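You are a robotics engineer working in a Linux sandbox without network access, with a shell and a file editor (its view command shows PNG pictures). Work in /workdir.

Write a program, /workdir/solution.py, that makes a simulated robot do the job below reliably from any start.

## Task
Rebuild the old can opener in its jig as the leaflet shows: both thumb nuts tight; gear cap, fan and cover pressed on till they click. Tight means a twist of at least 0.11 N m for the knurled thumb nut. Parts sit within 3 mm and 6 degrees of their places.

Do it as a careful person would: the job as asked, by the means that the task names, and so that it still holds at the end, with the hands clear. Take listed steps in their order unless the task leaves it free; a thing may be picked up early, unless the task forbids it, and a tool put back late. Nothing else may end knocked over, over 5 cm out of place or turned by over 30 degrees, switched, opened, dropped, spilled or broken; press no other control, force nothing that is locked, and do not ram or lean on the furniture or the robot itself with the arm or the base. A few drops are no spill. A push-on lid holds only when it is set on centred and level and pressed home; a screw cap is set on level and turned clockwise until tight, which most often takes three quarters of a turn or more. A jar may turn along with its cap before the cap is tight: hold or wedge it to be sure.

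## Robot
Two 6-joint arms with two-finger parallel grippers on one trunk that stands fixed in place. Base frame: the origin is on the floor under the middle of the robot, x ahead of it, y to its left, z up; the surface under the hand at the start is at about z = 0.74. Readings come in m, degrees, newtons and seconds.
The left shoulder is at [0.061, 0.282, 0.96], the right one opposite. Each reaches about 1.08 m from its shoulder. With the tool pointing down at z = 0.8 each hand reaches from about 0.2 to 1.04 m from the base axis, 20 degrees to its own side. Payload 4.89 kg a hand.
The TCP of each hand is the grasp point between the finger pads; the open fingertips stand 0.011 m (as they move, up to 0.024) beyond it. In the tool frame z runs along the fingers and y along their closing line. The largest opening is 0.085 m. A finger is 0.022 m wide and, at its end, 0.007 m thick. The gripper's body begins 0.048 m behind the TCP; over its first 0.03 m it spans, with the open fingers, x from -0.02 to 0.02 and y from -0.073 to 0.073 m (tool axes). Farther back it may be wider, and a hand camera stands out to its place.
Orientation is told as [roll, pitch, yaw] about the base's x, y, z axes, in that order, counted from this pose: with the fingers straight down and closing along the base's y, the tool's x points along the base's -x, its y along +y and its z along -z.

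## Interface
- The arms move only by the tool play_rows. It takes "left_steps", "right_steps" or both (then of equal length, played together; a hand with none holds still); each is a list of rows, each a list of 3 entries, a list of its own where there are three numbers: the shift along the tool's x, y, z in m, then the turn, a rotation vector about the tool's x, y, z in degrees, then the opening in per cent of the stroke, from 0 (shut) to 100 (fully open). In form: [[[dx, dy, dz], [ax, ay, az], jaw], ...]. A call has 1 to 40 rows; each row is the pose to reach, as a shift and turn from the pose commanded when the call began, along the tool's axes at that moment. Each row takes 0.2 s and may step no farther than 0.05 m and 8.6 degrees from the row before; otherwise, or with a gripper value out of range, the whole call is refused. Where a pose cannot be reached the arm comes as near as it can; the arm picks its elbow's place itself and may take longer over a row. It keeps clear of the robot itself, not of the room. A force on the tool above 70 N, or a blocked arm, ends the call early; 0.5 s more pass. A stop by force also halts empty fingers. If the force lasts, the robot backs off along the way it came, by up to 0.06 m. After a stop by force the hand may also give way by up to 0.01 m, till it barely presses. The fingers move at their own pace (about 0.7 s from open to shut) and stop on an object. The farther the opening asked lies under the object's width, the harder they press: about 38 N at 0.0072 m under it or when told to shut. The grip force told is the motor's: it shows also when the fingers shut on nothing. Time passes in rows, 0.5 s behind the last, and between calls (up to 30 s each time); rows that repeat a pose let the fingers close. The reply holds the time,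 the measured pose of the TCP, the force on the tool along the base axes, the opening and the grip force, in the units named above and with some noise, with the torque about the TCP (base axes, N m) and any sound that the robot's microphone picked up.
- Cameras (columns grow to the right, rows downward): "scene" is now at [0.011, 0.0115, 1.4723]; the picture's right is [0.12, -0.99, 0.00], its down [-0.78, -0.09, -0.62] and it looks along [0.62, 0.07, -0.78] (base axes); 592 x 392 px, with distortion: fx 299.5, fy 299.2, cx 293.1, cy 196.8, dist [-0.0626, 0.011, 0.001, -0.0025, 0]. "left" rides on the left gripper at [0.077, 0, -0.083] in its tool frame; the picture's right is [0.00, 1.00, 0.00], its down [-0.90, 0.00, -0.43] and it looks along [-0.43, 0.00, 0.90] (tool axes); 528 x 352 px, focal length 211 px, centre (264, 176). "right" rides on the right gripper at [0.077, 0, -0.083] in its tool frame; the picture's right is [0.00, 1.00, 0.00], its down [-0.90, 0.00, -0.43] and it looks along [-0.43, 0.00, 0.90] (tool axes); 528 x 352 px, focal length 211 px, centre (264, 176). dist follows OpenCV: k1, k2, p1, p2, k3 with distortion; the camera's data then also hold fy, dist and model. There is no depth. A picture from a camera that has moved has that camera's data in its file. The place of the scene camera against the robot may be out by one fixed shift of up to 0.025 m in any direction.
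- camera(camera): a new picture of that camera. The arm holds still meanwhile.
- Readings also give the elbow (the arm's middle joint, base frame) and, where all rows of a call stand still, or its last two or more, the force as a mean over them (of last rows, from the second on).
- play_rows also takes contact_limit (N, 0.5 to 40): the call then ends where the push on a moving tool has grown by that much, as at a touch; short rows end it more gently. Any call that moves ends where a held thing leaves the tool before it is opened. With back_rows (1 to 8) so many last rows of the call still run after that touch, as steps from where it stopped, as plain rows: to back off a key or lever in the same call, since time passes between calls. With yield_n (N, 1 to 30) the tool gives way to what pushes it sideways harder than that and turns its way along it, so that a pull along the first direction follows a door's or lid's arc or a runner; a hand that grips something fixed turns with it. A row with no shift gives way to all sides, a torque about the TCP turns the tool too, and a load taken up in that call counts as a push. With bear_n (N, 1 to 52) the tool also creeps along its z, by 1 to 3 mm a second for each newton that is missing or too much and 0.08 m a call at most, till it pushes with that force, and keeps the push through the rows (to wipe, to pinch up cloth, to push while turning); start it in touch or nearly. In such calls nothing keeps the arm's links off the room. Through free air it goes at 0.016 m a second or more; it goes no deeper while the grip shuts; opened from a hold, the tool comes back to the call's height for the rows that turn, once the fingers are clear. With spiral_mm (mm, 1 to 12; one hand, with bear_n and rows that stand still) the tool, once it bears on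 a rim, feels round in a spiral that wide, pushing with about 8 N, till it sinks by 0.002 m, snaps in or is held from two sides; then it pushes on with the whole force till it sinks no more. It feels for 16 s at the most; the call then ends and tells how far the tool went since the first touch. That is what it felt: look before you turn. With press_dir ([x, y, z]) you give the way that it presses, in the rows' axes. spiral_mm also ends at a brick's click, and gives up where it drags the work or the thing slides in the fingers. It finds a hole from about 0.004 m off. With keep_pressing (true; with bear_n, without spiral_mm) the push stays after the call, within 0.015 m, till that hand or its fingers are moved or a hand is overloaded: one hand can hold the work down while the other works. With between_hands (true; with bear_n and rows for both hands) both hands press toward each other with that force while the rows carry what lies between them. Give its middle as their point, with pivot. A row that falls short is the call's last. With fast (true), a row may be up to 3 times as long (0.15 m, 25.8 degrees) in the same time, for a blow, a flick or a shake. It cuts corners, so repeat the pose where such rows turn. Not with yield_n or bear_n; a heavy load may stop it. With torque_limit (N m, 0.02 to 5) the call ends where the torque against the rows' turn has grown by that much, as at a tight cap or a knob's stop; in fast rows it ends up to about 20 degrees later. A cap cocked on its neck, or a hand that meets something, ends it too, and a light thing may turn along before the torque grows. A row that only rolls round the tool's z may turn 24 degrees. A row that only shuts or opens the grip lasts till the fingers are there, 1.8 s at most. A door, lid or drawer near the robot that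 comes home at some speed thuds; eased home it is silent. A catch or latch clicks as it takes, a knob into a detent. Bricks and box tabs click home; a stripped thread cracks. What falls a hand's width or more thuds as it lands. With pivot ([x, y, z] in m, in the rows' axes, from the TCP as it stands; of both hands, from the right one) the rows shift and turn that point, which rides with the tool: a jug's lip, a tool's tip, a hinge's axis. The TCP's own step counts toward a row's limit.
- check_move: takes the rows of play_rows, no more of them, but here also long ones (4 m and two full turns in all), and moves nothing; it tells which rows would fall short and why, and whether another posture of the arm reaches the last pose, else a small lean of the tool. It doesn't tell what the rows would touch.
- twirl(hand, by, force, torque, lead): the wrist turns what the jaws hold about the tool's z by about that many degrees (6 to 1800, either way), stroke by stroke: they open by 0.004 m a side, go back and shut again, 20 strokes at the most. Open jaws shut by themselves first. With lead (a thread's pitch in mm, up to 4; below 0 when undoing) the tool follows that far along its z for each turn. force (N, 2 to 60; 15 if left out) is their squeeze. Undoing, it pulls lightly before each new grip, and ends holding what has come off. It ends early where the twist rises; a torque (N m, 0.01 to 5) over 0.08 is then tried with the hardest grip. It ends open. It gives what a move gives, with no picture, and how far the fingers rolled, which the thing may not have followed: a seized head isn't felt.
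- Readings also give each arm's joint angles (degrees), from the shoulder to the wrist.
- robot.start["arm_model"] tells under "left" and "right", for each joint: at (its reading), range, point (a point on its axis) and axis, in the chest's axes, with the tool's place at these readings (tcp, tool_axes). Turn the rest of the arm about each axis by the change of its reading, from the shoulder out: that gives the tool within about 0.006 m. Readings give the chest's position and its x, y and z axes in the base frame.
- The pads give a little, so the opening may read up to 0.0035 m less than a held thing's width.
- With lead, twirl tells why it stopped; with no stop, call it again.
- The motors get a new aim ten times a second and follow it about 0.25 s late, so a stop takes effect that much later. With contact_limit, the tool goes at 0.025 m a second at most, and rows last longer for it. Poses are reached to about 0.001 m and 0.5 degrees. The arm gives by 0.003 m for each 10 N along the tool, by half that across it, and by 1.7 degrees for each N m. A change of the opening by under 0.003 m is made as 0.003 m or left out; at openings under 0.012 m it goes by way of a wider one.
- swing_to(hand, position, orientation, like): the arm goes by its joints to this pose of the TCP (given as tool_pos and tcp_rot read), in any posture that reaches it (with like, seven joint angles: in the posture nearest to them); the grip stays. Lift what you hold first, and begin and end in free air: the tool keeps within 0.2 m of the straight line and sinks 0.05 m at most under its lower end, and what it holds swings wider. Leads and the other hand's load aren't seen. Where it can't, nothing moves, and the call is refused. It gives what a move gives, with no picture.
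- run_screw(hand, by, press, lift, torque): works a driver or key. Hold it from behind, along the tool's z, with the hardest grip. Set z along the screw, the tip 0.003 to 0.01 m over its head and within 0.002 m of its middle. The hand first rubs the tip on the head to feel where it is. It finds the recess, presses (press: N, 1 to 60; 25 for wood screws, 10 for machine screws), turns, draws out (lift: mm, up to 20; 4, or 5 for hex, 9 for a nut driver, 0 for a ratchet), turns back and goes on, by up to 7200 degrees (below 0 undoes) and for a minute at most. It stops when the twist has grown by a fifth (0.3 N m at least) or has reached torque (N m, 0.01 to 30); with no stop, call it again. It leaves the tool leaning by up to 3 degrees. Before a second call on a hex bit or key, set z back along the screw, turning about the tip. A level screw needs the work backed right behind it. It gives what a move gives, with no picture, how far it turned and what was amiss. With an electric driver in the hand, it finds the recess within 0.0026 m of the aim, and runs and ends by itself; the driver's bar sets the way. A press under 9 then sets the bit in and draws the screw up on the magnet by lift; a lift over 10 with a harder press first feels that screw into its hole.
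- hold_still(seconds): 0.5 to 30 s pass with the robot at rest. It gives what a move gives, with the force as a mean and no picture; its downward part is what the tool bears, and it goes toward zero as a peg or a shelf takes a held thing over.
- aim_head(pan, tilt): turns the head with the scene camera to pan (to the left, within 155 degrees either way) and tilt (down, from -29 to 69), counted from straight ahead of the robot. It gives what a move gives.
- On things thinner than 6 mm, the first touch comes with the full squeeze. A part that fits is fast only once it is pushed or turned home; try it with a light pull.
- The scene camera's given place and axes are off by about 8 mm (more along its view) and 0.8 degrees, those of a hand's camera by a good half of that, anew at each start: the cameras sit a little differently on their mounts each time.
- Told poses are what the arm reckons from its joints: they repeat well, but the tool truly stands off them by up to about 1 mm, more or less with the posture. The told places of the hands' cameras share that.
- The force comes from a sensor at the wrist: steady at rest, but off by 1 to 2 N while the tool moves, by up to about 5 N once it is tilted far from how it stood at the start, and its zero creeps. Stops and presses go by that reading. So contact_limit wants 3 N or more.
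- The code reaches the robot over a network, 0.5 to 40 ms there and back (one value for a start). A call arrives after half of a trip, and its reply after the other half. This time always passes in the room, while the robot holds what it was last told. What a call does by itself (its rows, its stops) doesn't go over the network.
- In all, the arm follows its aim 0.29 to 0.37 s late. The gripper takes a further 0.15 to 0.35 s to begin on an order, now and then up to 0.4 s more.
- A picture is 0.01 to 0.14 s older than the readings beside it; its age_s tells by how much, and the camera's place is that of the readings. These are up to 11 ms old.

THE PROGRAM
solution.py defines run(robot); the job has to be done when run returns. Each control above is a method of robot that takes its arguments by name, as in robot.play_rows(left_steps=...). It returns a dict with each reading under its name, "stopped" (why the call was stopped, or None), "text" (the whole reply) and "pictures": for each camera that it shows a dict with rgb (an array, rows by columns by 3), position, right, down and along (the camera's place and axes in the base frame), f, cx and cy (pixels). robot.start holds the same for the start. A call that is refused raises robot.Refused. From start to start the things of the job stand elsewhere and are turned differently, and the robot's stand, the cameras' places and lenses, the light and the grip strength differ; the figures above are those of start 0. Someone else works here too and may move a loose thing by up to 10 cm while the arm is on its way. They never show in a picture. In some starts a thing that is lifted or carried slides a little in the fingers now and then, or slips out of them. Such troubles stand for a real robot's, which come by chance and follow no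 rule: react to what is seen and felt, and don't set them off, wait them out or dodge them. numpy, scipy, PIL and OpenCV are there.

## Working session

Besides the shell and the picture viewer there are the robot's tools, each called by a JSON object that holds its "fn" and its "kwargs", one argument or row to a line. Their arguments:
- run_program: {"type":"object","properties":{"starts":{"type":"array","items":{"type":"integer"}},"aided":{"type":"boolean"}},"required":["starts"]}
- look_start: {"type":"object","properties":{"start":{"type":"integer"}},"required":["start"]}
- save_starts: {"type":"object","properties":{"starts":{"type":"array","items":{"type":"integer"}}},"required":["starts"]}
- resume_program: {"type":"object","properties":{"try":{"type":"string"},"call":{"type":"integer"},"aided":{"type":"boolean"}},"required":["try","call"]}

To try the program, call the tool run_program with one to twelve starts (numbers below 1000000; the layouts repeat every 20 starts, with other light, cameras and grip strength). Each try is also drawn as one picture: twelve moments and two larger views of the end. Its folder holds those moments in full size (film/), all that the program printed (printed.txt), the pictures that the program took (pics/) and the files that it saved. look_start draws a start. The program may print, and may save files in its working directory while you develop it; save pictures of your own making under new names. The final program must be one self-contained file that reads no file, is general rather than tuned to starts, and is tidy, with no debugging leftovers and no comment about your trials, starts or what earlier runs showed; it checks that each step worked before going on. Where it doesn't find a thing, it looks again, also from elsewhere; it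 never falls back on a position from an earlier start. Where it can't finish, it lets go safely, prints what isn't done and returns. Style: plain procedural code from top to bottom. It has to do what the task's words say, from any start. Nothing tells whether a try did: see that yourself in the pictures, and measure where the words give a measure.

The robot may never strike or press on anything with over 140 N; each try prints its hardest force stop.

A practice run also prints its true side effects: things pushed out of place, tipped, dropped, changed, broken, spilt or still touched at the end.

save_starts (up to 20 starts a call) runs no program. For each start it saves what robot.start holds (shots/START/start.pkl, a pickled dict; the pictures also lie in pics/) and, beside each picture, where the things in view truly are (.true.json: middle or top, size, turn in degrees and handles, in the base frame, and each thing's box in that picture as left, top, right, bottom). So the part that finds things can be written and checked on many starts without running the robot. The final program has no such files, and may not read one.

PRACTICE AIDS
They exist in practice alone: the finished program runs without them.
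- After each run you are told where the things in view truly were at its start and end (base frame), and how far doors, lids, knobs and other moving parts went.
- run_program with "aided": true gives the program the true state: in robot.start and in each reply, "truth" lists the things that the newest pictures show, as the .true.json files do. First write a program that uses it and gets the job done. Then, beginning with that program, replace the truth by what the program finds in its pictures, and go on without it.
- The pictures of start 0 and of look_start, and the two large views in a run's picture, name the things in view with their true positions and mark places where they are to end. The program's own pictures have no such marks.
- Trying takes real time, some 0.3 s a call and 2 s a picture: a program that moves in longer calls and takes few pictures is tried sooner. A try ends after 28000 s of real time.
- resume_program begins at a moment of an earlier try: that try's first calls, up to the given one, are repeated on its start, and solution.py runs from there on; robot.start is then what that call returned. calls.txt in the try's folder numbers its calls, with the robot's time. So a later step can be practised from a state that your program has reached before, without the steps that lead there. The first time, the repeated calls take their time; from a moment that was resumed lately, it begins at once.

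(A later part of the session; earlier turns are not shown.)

```bash
cd /workdir && ls && wc -l src/* solution.py && cat dev/plan.py && cat dev/cfg.py
```

```text
A.pkl
__pycache__
a1
a2
audit.py
ba0.py
brief.sh
cal0.npy
cals.pkl
cals_told.pkl
cals_tool.pkl
core.py
core_old.py
dev
dev_old
dl.py
e1.py
e2.py
edit.py
eng.py
fitb.py
fitbase.py
fitparts.py
geo.py
holds.pkl
lib0.py
mk.py
mkthings.py
o1
o15a
o15b
o18a
o18a1
o18a2
o18a3
o18b
o18c
o18d
o2
oa
ob
pics
rs.py
runs
shots
show.sh
solution.py
src
src_ctx4
src_ctx5
src_ctx6a
src_old
start0
t1.py
t10.py
t11.py
t12.py
t13.py
t14.py
t15.py
t16.py
t17.py
t18.py
t19.py
t2.py
t20.py
t21.py
t22.py
t23.py
t24.py
t25.py
t26.py
t27.py
t28.py
t29.py
t3.py
t30.py
t31.py
t32.py
t33.py
t4.py
t5.py
t6.py
t7.py
t8.py
t9.py
tcal.py
things.pkl
v
    31 src/10_head.py
   102 src/20_shapes.py
   142 src/30_geom.py
    90 src/35_room.py
   132 src/40_arm.py
   153 src/50_eye.py
    37 src/55_cal.py
   346 src/60_find.py
   231 src/70_hold.py
   167 src/80_fit.py
    47 src/90_run.py
  1476 solution.py
  2954 total
import random
START=int(os.getcwd().split('start')[-1]); RNG=random.Random(START*7+int(os.getcwd().split('/')[-1][:3])); DROPS={}; ARM=[None]; TRIES={}
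PLAN={}; SKIP_SCREW=True
def _step(): return STEPS.index(steps_left(BENCH[0])[0])
_trace('draw_out',lambda r,b,t:f"{t['kind']} to {_mid(t['kind'],t['T'])}")
_insert2=insert
def insert(bench,hand,task):
    i=STEPS.index(task)
    if DROPS.get(i,0)<PLAN.get(START,{}).get(i,0): DROPS[i]=DROPS.get(i,0)+1; TRIES[i]=0; ARM[0]=task
    _insert2(bench,hand,task)
_play3=play
def play(hand,rows,jaws=None,**o):
    if not ARM[0]: return _play3(hand,rows,jaws,**o)
    task=ARM[0]; ARM[0]=None; seat=seat_of(BENCH[0],task)[:2,3]; L=PARTS[task['kind']]['length']
    d=np.array([np.linalg.norm((hand['pose']@T)[:2,3]-seat) for T in rows]); want=RNG.uniform(5,90+L/2)
    top=int(np.argmax([(hand['pose']@T)[2,3] for T in rows])); k=max(int(np.argmax(d<=want)) if (d<=want).any() else len(d)-1,top)
    k=max(1,k-RNG.choice([0,0,1])); jaw=hand['jaw']; load=hand['load']; hand['load']=None; rows=rows[:k+4]
    wide=min(STROKE,load['width']+10); _play3(hand,rows,[jaw]*k+[wide]*(len(rows)-k))
    hand['jaw']=wide; go(hand,raised(hand['pose'],45)); set_jaw(hand,jaw); hand['load']=load
    dbg('DROP',task['kind'],'want %.0f d %.0f'%(want,d[min(k,len(d)-1)]),'w %.0f'%hand['width']); raise Trouble('test drop')
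_screw2=screw
def screw(bench,hand,task): return True if SKIP_SCREW else _screw2(bench,hand,task)
_likely=likely_spots
def likely_spots(bench,kind,last):
    for k,s in zip(range(4),_likely(bench,kind,last)): yield s
_do_step3=do_step
def do_step(bench,task):
    i=STEPS.index(task); TRIES[i]=TRIES.get(i,0)+1
    try:
        if TRIES[i]>7: raise Defeat('too many tries')
        _do_step3(bench,task)
    except Defeat as e:
        dbg('GAVE UP',task['kind'],e); free_hands(bench); forget(bench,first_of(bench,task['kind'])); bench['done'].append(task)
    except Trouble as e: print(e)
def rebuild(bench):
    for hand in bench["hands"]: get_bearings(bench, hand)
    take_stock(bench, [view for hand in bench["hands"] for view in hand["first_views"]])
    while steps_left(bench) and ROB[0].last.get('clock',0)<LIMIT: do_step(bench,steps_left(bench)[0])
LIMIT=2300
PLAN={62:{10:3,15:2,17:3},73:{11:3,16:3,17:3},77:{10:2,11:2,15:2,16:2,17:2},78:{4:2,6:2,7:2,8:1,12:1,14:2,17:2}}
```

```bash
cd /workdir && cat src/90_run.py src/80_fit.py
```

```text
# ---------------------------------------------------------------- the job

def steps_left(bench):
    return [task for task in STEPS if task not in bench["done"]]


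def rebuild(bench):
    """Looks the bench over and works through the steps, each from wherever its part is if something goes wrong."""
    for hand in bench["hands"]:
        get_bearings(bench, hand)
    take_stock(bench, [view for hand in bench["hands"] for view in hand["first_views"]])
    for thing in bench["things"]:
        if not thing["sure"] and "slot" not in thing:
            search(bench, thing)
            fill_holder(bench)
    tries = []
    while steps_left(bench):
        task = steps_left(bench)[0]
        tries.append(task)
        if tries.count(task) > 16:
            raise Defeat(f"the {task['kind']} cannot be brought home")
        try:
            do_step(bench, task)
        except Trouble as trouble:
            print(f"Trying again, as {trouble}.")


def run(robot):
    scene = robot.start["pictures"]["scene"]
    bench = dict(hands=[new_hand(robot, "right"), new_hand(robot, "left")], things=[], done=[], searched=set(),
                 housing=guess_housing(make_view(scene, camera_pose(scene))))
    try:
        rebuild(bench)
    except (Trouble, Defeat) as reason:
        print(f"Stopping, as {reason}.")
    for _ in range(3):
        try:
            free_hands(bench)
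            for hand in bench["hands"]:
                park(bench, hand)
            break
        except Trouble as trouble:
            print(f"While clearing the hands, {trouble}.")
    left = [task["kind"] for task in steps_left(bench)]
    print("Not done: " + ", ".join(left) + "." if left else "The can opener is rebuilt.")


# ---------------------------------------------------------------- fitting the parts

def above_rest(hand, task):
    """How far the held part is above the height at which it should come to rest."""
    return (hand["pose"] @ hand["load"]["held"])[2, 3] - TABLE - task["rest"]


def insert(bench, hand, task):
    """Lowers the held part onto or into its place, till it is felt to rest there."""
    load = hand["load"]

    def over(height):
        return seat_of(bench, task, height) @ inv(load["held"])

    slack = min(4.0, (task["entry"] - task["rest"]) / 3)
    hover = task["entry"] + (85 if task["kind"] == "cover" else 25)
    travel(bench, hand, over(hover))
    for attempt in range(3):
        view = look(hand)
        check_hold(hand, dict(view, screens=[work(bench)]), attempt > 0)
        if task["kind"] != "cover":
            measure_housing(bench, dict(view, screens=[dict(T=view["tool"] @ load["held"], model=load["model"])]))
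        hand["clicked"] = False
        go(hand, over(hover), over(task["entry"] + 3), pace=5, contact_limit=8)
        settle(hand, over(task["entry"] + 3))
        for push in range(4 if attempt else 2):
            if push == 2:
                play(hand, [np.eye(4)] * 3, bear_n=8, spiral_mm=3)
            if above_rest(hand, task) > slack or push < 2:
                sink(hand, above_rest(hand, task) + 3)
            if above_rest(hand, task) < slack or hand["clicked"]:
                return
        go(hand, raised(hand["pose"], hover - task["rest"] - above_rest(hand, task)), pace=5)
    raise Trouble(f"the {task['kind']} does not go in")


def press(hand):
    """Pushes the held part straight down, harder and harder; True if it clicks and stays so as the fingers open."""
    start, width = hand["pose"][:3, 3], hand["load"]["width"]
    for _ in range(3):
        for force in (10, 16, 23, 31, 40, 50):
            if not hand["clicked"]:
                drift = np.append((hand["pose"][:3, 3] - start)[:2], 0)
                play(hand, [shifted(-drift @ hand["pose"][:3, :3])] * 6, bear_n=force)
        if not hand["clicked"]:
            break
        set_jaw(hand, width + 4)
        if hand["clicked"]:
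            hand["load"] = None
            break
        set_jaw(hand, width - 10)
    return hand["clicked"]


def screw(bench, hand, task):
    """Runs a nut down in short strokes that stay clear of the rotor's shaft, and tightens it with the hardest grip."""
    def roll(start, end):
        count = max(1, math.ceil(abs(end - start) / 23))
        return [shifted([0, 0, 0], [0, 0, start + (end - start) * min(k, count) / count]) for k in range(1, count + 2)]

    def regrip(jaw, then=0.0):
        back = yaw_of(inv(bench["housing"]) @ hand["pose"]) - STROKE_TURN / 2
        rows = [np.eye(4)] + roll(0, back)
        onward = rows[-1:] + roll(back, back + then)
        play(hand, rows + onward, [23.0] * len(rows) + [jaw] * len(onward))

    if above_rest(hand, task) < -1.5:
        hand["load"]["held"] = flipped("nut", hand["load"]["held"])
        raise Trouble("the nut does not take hold of the thread this way up")
    let_go(hand, 23)
    go(hand, raised(hand["pose"], 14), pace=7)
    measure_housing(bench, look(hand))
    grip = seat_of(bench, task, task["rest"]) @ tool(0, 0, tip_depth(20))
    go(hand, raised(grip, 10), grip, pace=5)
    settle(hand, grip)
    idle = [hand["twist"]]
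    for turn in range(STROKE_TURN, 2 * THREAD_TURN, STROKE_TURN):
        regrip(13.5, STROKE_TURN)
        idle.append(hand["twist"])
        if turn < THREAD_TURN and idle[-1] - np.median(idle) < 0.06:
            continue
        # The pads slip from knurl to knurl, so the twist rises and falls: its peak counts.
        regrip(0.0)
        twists = [0.0]
        while max(twists) < 1.5 * TIGHT and len(twists) < 17 and (len(twists) < 7 or max(twists) > 0.05):
            play(hand, roll(0, 6))
            twists.append(hand["twist"] - np.median(idle))
        if max(twists) >= 1.5 * TIGHT or sorted(twists)[-2] > 1.2 * TIGHT:
            print(f"The nut has taken a twist of {max(twists):.2f} N m.")
            set_jaw(hand, 23)
            return True
    set_jaw(hand, 23)
    return False


def is_home(bench, hand, task):
    """Lifts the hand away and looks, from three sides if need be, whether the part sits in its place."""
    kind, seat = task["kind"], seat_of(bench, task)
    go(hand, *rise(bench, hand))
    hand["jaw"] = STROKE
    for yaw in (yaw_of(hand["pose"]), 65, -65):
        over = aloft(bench, hand, tool(*seat[:2, 3], seat[2, 3] + 110, yaw) @ shifted([-20, 0, 0]))
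        go(hand, aloft(bench, hand, tool(*over[:3, 3], (yaw + yaw_of(hand["pose"])) / 2)), over)
        view = look(hand)
        if kind != "cover":
            measure_housing(dict(bench, done=bench["done"] + [task]), view)
        view["screens"] = [work(bench)]
        T, score = seek([view], PARTS[kind]["model"], [seat_of(bench, task)], lattice(3, 0.5), 2.0)
        if score > 0.4 and colour_share([view], kind, T) > PARTS[kind]["share"]:
            return True
    return False


def stands_home(bench, thing, task):
    """Whether a part that was looked for has turned up in its own place."""
    off = inv(seat_of(bench, task)) @ thing["T"]
    square = PARTS[task["kind"]]["round"] or abs(wrap(yaw_of(off), 360 if task["kind"] == "stator" else 180)) < 4
    return square and off[2, 2] > 0.99 and np.linalg.norm(off[:3, 3]) < 3


def take_out(bench, kind):
    """Takes hold of a part that was already in, so that its step is to be done again; the hand that holds it."""
    task = next(task for task in bench["done"] if task["kind"] == kind)
    thing = new_thing(kind, seat_of(bench, task))
    free_hands(bench)
    bench["done"].remove(task)
    bench["things"].append(thing)
    return pick(bench, thing, loose=False)


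def do_step(bench, task):
    """Takes one part from wherever it is toward its place; the step counts as done once the part is seen there."""
    kind = task["kind"]
    free_hands(bench)
    thing = first_of(bench, kind)
    if not thing["sure"] and not search(bench, thing):
        take_turn(bench, bench["hands"][0])
        if not is_home(bench, bench["hands"][0], task):
            raise Defeat(f"the {kind} is not to be found")
        thing["T"] = seat_of(bench, task)
    if not ((thing.get("finished") or not task["finish"]) and stands_home(bench, thing, task)):
        hand = pick(bench, thing)
        if thing["T"][2, 2] < 0.9999 or abs(slant_of(hand["load"]["held"])) > 1:
            return
        insert(bench, hand, task)
        if task["finish"] == "screw" and not screw(bench, hand, task):
            raise Defeat("the nut does not get tight")
        if task["finish"] == "press" and not press(hand):
            if kind == "cap" and "shaft" in bench["searched"]:
                # Only the shaft's head holds the cap, and a shaft that has fallen may have gone in the other way up.
                take_out(bench, "gear")
                load = take_out(bench, "shaft")["load"]
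                load["held"] = flipped("shaft", load["held"])
            raise Trouble(f"the {kind} does not click")
        if hand["load"]:
            let_go(hand, hand["load"]["width"] + 4)
        thing = dict(new_thing(kind, seat_of(bench, task), False), finished=True)
        bench["things"].append(thing)
        seen = is_home(bench, hand, task)
        thing["finished"] = hand["clicked"] or task["finish"] != "press"
        if not (seen and thing["finished"]):
            raise Trouble(f"the {kind} has not stayed in its place")
    forget(bench, thing)
    bench["done"].append(task)
    print(f"The {kind} {'has clicked home' if task['finish'] == 'press' else 'is in its place'}.")
```

```bash
cd /workdir && cat src/10_head.py src/20_shapes.py src/30_geom.py src/35_room.py
```

```text
"""Rebuilds the old can opener in its jig, in the order of the leaflet.

Lengths are in millimetres and angles in degrees. A pose is a 4 x 4 matrix. Every part is described as a few
cylinders and boxes; these shapes serve to find it in the pictures, to measure it and to keep clear of it.
The housing's frame lies on the table under the rotor's boss, with x away from the robot and y to the left.
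"""
import math
import re

import cv2
import numpy as np
from scipy.ndimage import gaussian_filter, maximum_filter
from scipy.spatial.transform import Rotation

TABLE = 740.0
STROKE = 85.0
CLEARANCE = 125.0
TIGHT = 0.11
THREAD_TURN = 2200
STROKE_TURN = 110
DOWN = np.diag([-1.0, 1.0, -1.0, 1.0])


class Trouble(Exception):
    """A step did not go as planned and can be begun again."""


class Defeat(Exception):
    """The job cannot be finished."""


# ---------------------------------------------------------------- the kit and the bench

def cyl(r, z0, z1, x=0.0, y=0.0, bore=0.0):
    return dict(round=True, x=x, y=y, a=r, b=r, z0=z0, z1=z1, hole=bore)


def box(a, b, z0, z1, x=0.0, y=0.0, wall=0.0):
    """A box of half sizes a and b; with a wall it is an open frame."""
    return dict(round=False, x=x, y=y, a=a, b=b, z0=z0, z1=z1, hole=wall)


def part(model, colour, mark, size, width, low, aside=0.0, belly=None, share=0.14, two_ended=False):
    """A kind of part, with its foot at the origin.

    It shows a patch of that colour and size around the point mark, which fills at least that share of its outline.
    The fingers close on it along its y, across that width, with their tips low above its foot and aside from its
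    middle. If it has fallen over they take it by its belly, given as a height and a width. The ends of a two-ended
    part look alike.
    """
    length = max(max(2 * s["a"], 2 * s["b"], s["z1"]) for s in model)
    return dict(model=model, colour=colour, mark=np.array(mark, float), size=size, width=width, low=low, aside=aside,
                belly=belly or (low + 4, width), share=share, two_ended=two_ended, round=model[0]["round"],
                length=length)


def step(kind, x, y, entry, seat, rest=None, yaw=0, finish=None):
    """Where a part goes, with the heights of its foot as it meets its place, when home and where the hand leaves it."""
    return dict(kind=kind, x=x, y=y, yaw=yaw, entry=entry, seat=seat, rest=rest or seat, finish=finish)


PARTS = {
    "cover": part([box(117, 56, 0, 78), box(38, 13.1, 92, 94.3)]
                  + [box(1.65, 31.7, 78, 78, x=side * x) for side in (-1, 1) for x in range(60, 101, 10)],
                  "cream", (0, 0, 78), 100, width=26, low=80),
    "holder": part([box(75.5, 20, 0, 20), cyl(4.3, 20, 20, x=48), cyl(3.9, 20, 47.7, x=-52), cyl(2.85, 20, 49.6, x=-4)],
                   "wood", (0, 0, 20), 50, width=40, low=2),
    "stator": part([box(21.7, 38, 0, 20, x=2.2), box(13.2, 34, 0, 20, x=37.1), box(15, 19, 0, 29.5, x=38),
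                    cyl(14, 20, 20), cyl(3, 20, 20, y=30), cyl(3, 20, 20, y=-30)],
                   "copper", (38, 0, 29), 16, width=76, low=3, aside=8, belly=(10, 76), share=0.03),
    "gear": part([cyl(31.7, 0, 8.4, bore=4), cyl(7.5, 8.4, 17.8, bore=4)],
                 "white", (0, 0, 9), 30, width=15.5, low=9.7, belly=(4.2, 62)),
    "idler": part([cyl(27.4, 12, 17.2), cyl(7.1, 17.2, 26, bore=3.1), cyl(7.5, 0, 12, bore=3.1)],
                  "red", (0, 0, 17), 27, width=14.5, low=18.3, belly=(14.6, 54)),
    "weight": part([box(10, 38, 0, 32)], "grey", (0, 0, 28), 26, width=76, low=20, belly=(16, 76), two_ended=True),
    "bridge": part([box(9, 38, 0, 8), cyl(4.5, 8, 8), cyl(3.05, 8, 8, y=30), cyl(3.05, 8, 8, y=-30)],
                   "white", (0, 0, 8), 26, width=76, low=1.5, two_ended=True),
    "fan": part([cyl(18.85, 0, 1.6), cyl(7, 11, 12)], "blue", (0, 0, 7), 18, width=38, low=1.5),
    "rotor": part([cyl(12.9, 38.8, 57), cyl(4, 57, 84), cyl(6.7, 18.6, 38.8), cyl(4, 0, 18.6)],
                  "white", (0, 0, 55), 13, width=8, low=60, belly=(48, 26)),
    "switch": part([box(5, 14, 0, 20), box(2, 3, 20, 23)], "black", (0, 0, 16), 11, width=28, low=12, aside=7),
    "bush": part([cyl(9, 7.3, 15, bore=4.3), cyl(5.8, 0, 7.3, bore=4.3)], "bronze", (0, 0, 13), 9, width=18, low=8.5),
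    "nut": part([cyl(8.7, 0, 10, bore=2.9)], "brass", (0, 0, 8), 9, width=18, low=3, belly=(5, 18), two_ended=True),
    "spacer": part([cyl(6, 0, 20, bore=2.8)], "brass", (0, 0, 16), 7, width=12, low=11, two_ended=True),
    "cap": part([cyl(7.8, 0, 9.7), cyl(3.9, 0, 0)], "black", (0, 0, 8), 8, width=16, low=2),
    "shaft": part([cyl(3.9, 0, 43.7)], "steel", (0, 0, 25), 8, width=8, low=24, two_ended=True),
    "pin": part([cyl(2.85, 0, 45.6)], "black", (0, 0, 25), 8, width=6, low=24, share=0.03, two_ended=True)}
SLENDER = ("shaft", "pin", "rotor")

# The tilts at which a part comes to rest, where these are not simply on its foot, its side or its head.
TILTS = {"cover": [0], "holder": [0], "stator": [0, -90, 165], "gear": [0, 160, 180], "idler": [0, 30, 150],
         "bush": [0, 66, 90, 180], "rotor": [0, 80, 90, 100]}

STEPS = [
    step("bush", 0, 72, 24.2, 17), step("bush", 0, 0, 24.2, 17),
    step("shaft", 0, 72, 32, 16), step("pin", 0, 33, 31.7, 16),
    step("gear", 0, 72, 61, 32),
    step("cap", 0, 72, 61, 54, 55.3, finish="press"), step("idler", 0, 33, 63, 31.7),
    step("rotor", 0, 0, 32, 16),
    step("spacer", 30, 0, 96, 34, 44), step("spacer", -30, 0, 96, 34, 44),
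    step("stator", 0, 0, 100, 54, yaw=-90),
    step("bridge", 0, 0, 100, 74, yaw=-90),
    step("nut", 30, 0, 96, 82, 86, finish="screw"), step("nut", -30, 0, 96, 82, 86, finish="screw"),
    step("fan", 0, 0, 101, 91, 94, finish="press"),
    step("switch", 0, -70, 24.7, 16, yaw=-90), step("weight", 0, -96.8, 26.8, 16, yaw=-90),
    step("cover", 0, 0, 37, 30, 31.5, yaw=-90, finish="press")]

# Against the green mat, as logarithms: red over green, blue over green and brightness; then how far each may be off.
COLOURS = {
    "cream": (0.11, 0.07, 0.40, 0.06, 0.08, 0.20), "white": (0.10, 0.17, 0.45, 0.07, 0.07, 0.20),
    "steel": (0.10, 0.17, 0.10, 0.07, 0.07, 0.45), "grey": (0.09, 0.20, -0.15, 0.07, 0.07, 0.25),
    "black": (0.10, 0.17, -0.75, 0.08, 0.09, 0.35), "wood": (0.45, -0.03, -0.35, 0.13, 0.10, 0.35),
    "red": (0.90, 0.00, -0.25, 0.20, 0.15, 0.40), "blue": (-0.30, 0.45, -0.05, 0.20, 0.20, 0.50),
    "copper": (0.55, -0.45, -0.10, 0.18, 0.30, 0.45), "bronze": (0.42, -0.35, -0.15, 0.15, 0.20, 0.50),
    "brass": (0.22, -0.50, -0.10, 0.12, 0.28, 0.50)}

STUDS = [cyl(2.5, 35, 95.7, x=30), cyl(2.5, 35, 95.7, x=-30)]
FITTINGS = STUDS + [
    cyl(10.75, 17, 24.2, y=72, bore=6.2), cyl(10.75, 17, 24.2, bore=6.2), cyl(6.8, 17, 31.7, y=33, bore=3.15),
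    cyl(6.5, 17, 35, x=30), cyl(6.5, 17, 35, x=-30), box(15.9, 2.95, 17, 54.9, y=-39),
    box(17.65, 8.75, 17, 24.7, y=-70, wall=3.1), box(41.7, 13.65, 17, 26.8, y=-96.8, wall=3)]
HOUSING = FITTINGS + [box(49.5, 111.45, 36.8, 36.8), box(55.9, 118.3, 30, 30)]

# What the arms keep clear of, in the housing's frame.
JIG = [box(71, 138, 0, 14), box(56, 118, 0, 17), box(45, 7, 0, 60, y=127), box(94, 12, 0, 6)] + [
    s for side in (-1, 1) for s in (box(3.5, 118, 0, 37, x=side * 53), box(56, 3.5, 0, 37, y=side * 115),
                                    box(7, 92, 0, 28, x=side * 63), box(30, 8, 0, 28, y=side * 127))]
LEAFLET = [box(120, 205, 0, 1.2 * z + 15, x=336 + 0.51 * z, y=-162) for z in (0, 15, 33, 54, 80, 111, 148, 192, 225)]
TAP_KIT = [cyl(19, 0, 27, x=90, y=-461), cyl(18, 0, 20, x=-58, y=-494), cyl(18, 0, 20, x=10, y=-493),
           box(190, 200, 0, 45, x=85, y=-713), box(190, 200, 0, 120, x=85, y=-780)]
WALLS = [box(900, 50, 0, 900, y=640), box(50, 900, 0, 900, x=490)]


# ---------------------------------------------------------------- geometry

def pose(x=0.0, y=0.0, z=0.0, yaw=0.0):
    return shifted([x, y, z], [0, 0, yaw])


def shifted(shift, turn=(0, 0, 0)):
    T = np.eye(4)
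    T[:3, :3] = Rotation.from_rotvec(turn, degrees=True).as_matrix()
    T[:3, 3] = shift
    return T


def inv(T):
    return np.linalg.inv(T)


def apply(T, points):
    return np.asarray(points, float) @ T[:3, :3].T + T[:3, 3]


def yaw_of(T):
    return math.degrees(math.atan2(-T[0, 1], T[1, 1]))


def lean_of(T):
    """How far a tool is turned about its closing line from straight down; positive lifts its camera."""
    return math.degrees(math.atan2(T[2, 0], -T[2, 2]))


def tool(x, y, z, yaw=0.0, lean=0.0):
    return pose(x, y, z, yaw) @ DOWN @ shifted([0, 0, 0], [0, lean, 0])


def raised(T, by):
    return shifted([0, 0, by]) @ T


def about(point, turn):
    """A turn, given as a rotation vector, about a point."""
    return shifted(point, turn) @ shifted(-point)


def turned(T, yaws):
    """Pose T, turned about the upright through its origin by each of the angles."""
    return [about(T[:3, 3], [0, 0, yaw]) @ T for yaw in yaws]


def backed(T, by):
    """The tool's pose T, drawn back as nearly upward as the faces of its fingers allow."""
    return shifted(by * ([0, 0, 1] - T[2, 1] * T[:3, 1])) @ T


def apart(A, B):
    return float(np.linalg.norm(A[:3, 3] - B[:3, 3]))


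def summit(points):
    """The middle of the highest points."""
    return points[points[:, 2] > points[:, 2].max() - 0.6].mean(0)


def turn_of(T):
    return Rotation.from_matrix(T[:3, :3]).as_rotvec(degrees=True)


def wrap(angle, period=360.0):
    return (angle + period / 2) % period - period / 2


def tip_depth(width):
    """How far the fingertips stand beyond the TCP; they swing on an arc as they shut."""
    return math.sqrt(57.5 ** 2 - (width / 2 - 5.65) ** 2) - 33.0


def spread(half, step):
    n = int(np.clip(2 * half / step, 2, 30))
    return ((np.arange(n) + 0.5) / n * 2 - 1) * half


def edge_points(model, eye, step=2.0):
    """Points on the edges of a model as seen from eye, and the edges' directions there."""
    points, ways = [], []

    def add(x, y, z, way):
        p = np.stack(np.broadcast_arrays(x + s["x"], y + s["y"], z), -1)
        points.append(p)
        ways.append(np.broadcast_to(way, p.shape))

    for s in model:
        solid = bool(s["z1"] > s["z0"])
        z = (s["z0"] + s["z1"]) / 2 + spread((s["z1"] - s["z0"]) / 2, step)
        rims = [(0.0, s["z1"])] + [(0.0, s["z0"])] * solid
        if s["round"]:
            for inset, height in rims + [(s["a"] - s["hole"], height) for _, height in rims if s["hole"]]:
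                r = s["a"] - inset
                t = np.linspace(0, 2 * np.pi, 4 * int(np.clip(1.6 * r / step, 4, 15)), endpoint=False)
                add(r * np.cos(t), r * np.sin(t), height, np.c_[-np.sin(t), np.cos(t), 0 * t])
            dx, dy = eye[0] - s["x"], eye[1] - s["y"]
            for side in (-1, 1) * solid:
                t = math.atan2(dy, dx) + side * math.acos(s["a"] / max(s["a"], math.hypot(dx, dy)))
                add(s["a"] * math.cos(t), s["a"] * math.sin(t), z, [0, 0, 1.0])
        else:
            for inset, height in rims + [(s["hole"], s["z1"])] * bool(s["hole"]):
                a, b = s["a"] - inset, s["b"] - inset
                for side in (-1, 1):
                    add(spread(0.92 * a, step), side * b, height, [1.0, 0, 0])
                    add(side * a, spread(0.92 * b, step), height, [0, 1.0, 0])
            for i, j in [(-1, -1), (-1, 1), (1, -1), (1, 1)] * solid:
                add(i * s["a"], j * s["b"], z, [0, 0, 1.0])
    return np.vstack(points), np.vstack(ways)


def hull(model):
    """Points all over a model's edges."""
    return edge_points(model, (0, 0, 0), 6.0)[0]


def hidden(model, points, eye, skin=0.12):
    """Which of the points the model hides from eye."""
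    points, d = points.T.copy(), (eye - points).T.copy()
    d[abs(d) < 1e-9] = 1e-9
    out = np.zeros(points.shape[1], bool)
    for s in model:
        if s["z1"] <= s["z0"]:
            continue
        q = points - [[s["x"]], [s["y"]], [(s["z0"] + s["z1"]) / 2]]
        half = np.array([[s["a"]], [s["b"]], [(s["z1"] - s["z0"]) / 2]]) - skin
        middle, span = -q / d, abs(half / d)
        t0, t1 = (middle - span).max(0, initial=0), (middle + span).min(0, initial=1)
        if s["round"]:
            a, b = (d[:2] ** 2).sum(0), (d[:2] * q[:2]).sum(0)
            root = np.sqrt(np.maximum(b * b - a * ((q[:2] ** 2).sum(0) - half[0] ** 2), 0))
            t0, t1 = np.maximum(t0, (-b - root) / a), np.minimum(t1, (-b + root) / a)
        hit = t1 > t0
        if s["hole"] and not s["round"]:
            inner = half[:2] - s["hole"] + 2 * skin
            hit &= ~np.all([(abs(q + d * t)[:2] < inner).all(0) for t in (t0, t1)], 0)
        out |= hit
    return out


def gripper_points(width):
    """Points on the underside of the gripper and its camera, in the tool frame."""
    tip, inner = tip_depth(width), width / 2
    outline = [(inner, tip, 11), (inner + 7, tip, 11), (inner + 13.5, tip - 6, 11), (inner + 33, tip - 47, 14),
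               (max(inner + 33, 68), -70, 14)]
    points = []
    for a, b in zip(outline, outline[1:]):
        for y, z, half in np.linspace(a, b, 5):
            points += [(x, side * y, z) for x in np.linspace(-half, half, 5) for side in (-1, 1)]
    points += [(x, side * (inner + y), tip - 44) for x in (-20, 20) for y in (0, 7, 14) for side in (-1, 1)]
    points += [(x, y, -48) for x in (-20, 0, 20) for y in range(-30, 31, 15)]
    points += [(x, y, -66) for x in range(-56, 105, 16) for y in range(-32, 33, 16)]
    points += [(x, y, -130) for x in (-60, 0, 60, 104) for y in (-60, 0, 60)]
    return np.array(points, float)


def gap(points, things):
    """For each row of points its least distance from the things, which are taken as solid down to the table."""
    least = np.full(points.shape[:-1], 99.0)
    for thing in things:
        p = apply(inv(thing["T"]), points)
        for s in thing["model"]:
            x, y = abs(p[..., 0] - s["x"]), abs(p[..., 1] - s["y"])
            if s["round"]:
                aside = np.hypot(x, y) - s["a"]
            else:
                x, y = x - s["a"], y - s["b"]
                aside = np.hypot(np.maximum(x, 0), np.maximum(y, 0)) + np.minimum(np.maximum(x, y), 0)
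            above = p[..., 2] - s["z1"]
            outside = np.hypot(np.maximum(aside, 0), np.maximum(above, 0))
            least = np.minimum(least, outside + np.minimum(np.maximum(aside, above), 0))
    return least.min(-1)


def seat_of(bench, task, height=None):
    """The pose of a step's part when it is home, or with its foot at another height."""
    return bench["housing"] @ pose(task["x"], task["y"], height or task["seat"], task["yaw"])


def built_shapes(bench):
    """The shapes of the parts that are in, in the housing's frame."""
    shapes = []
    for task in bench["done"]:
        for s in PARTS[task["kind"]]["model"]:
            x, y, z = apply(pose(task["x"], task["y"], task["seat"], task["yaw"]), [s["x"], s["y"], 0])
            a, b = (s["b"], s["a"]) if task["yaw"] else (s["a"], s["b"])
            shapes.append(dict(s, x=x, y=y, a=a, b=b, z0=s["z0"] + z, z1=s["z1"] + z))
    return shapes


def loose_things(bench, but=None):
    return [thing for thing in bench["things"] if thing["sure"] and thing is not but]


def work(bench):
    """The jig and the housing with all that is in it."""
    return dict(T=bench["housing"], model=JIG + FITTINGS + built_shapes(bench))


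def obstacles(bench, but=None):
    return [work(bench), dict(T=bench["housing"], model=LEAFLET + TAP_KIT + WALLS)] + loose_things(bench, but)


def wrist_joints(hand, T):
    """Where the wrist's joints are with the tool at T, or None if that is beyond the arm's reach or roll."""
    centre = T[:3, 3] - 242 * T[:3, 2]
    dx, dy, _ = centre - hand["shoulder"]
    azimuth = math.atan2(dy, dx) + hand["side"] * math.asin(134 / max(134, math.hypot(dx, dy)))
    normal = np.array([-math.sin(azimuth), math.cos(azimuth), 0])
    forward = np.cross(T[:3, 2], normal)
    middle = centre - 100 * forward / np.linalg.norm(forward)
    first = middle + hand["side"] * 127 * normal
    roll = math.degrees(math.atan2(forward @ T[:3, 1], -forward @ T[:3, 0]))
    if 158 < np.linalg.norm(first - hand["shoulder"]) < 800 and first[0] > 173 and abs(roll) < 160:
        return np.array([centre, middle, first])
    return None


def arm_fits(hand, poses, things):
    """For each pose of the tool, whether the arm reaches it and stays off the table and the things."""
    joints = [wrist_joints(hand, T) for T in poses]
    joints = np.array([np.zeros((3, 3)) if j is None else j for j in joints])
    return (joints[..., 2].min(1) > TABLE + 72) & (gap(joints, things) > 68)


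def can_reach(hand, poses, things, lift=40.0):
    """For each pose of the tool, whether the arm fits there and can lift straight up from it."""
    return arm_fits(hand, poses, things) & arm_fits(hand, [raised(T, lift) for T in poses], things)
```

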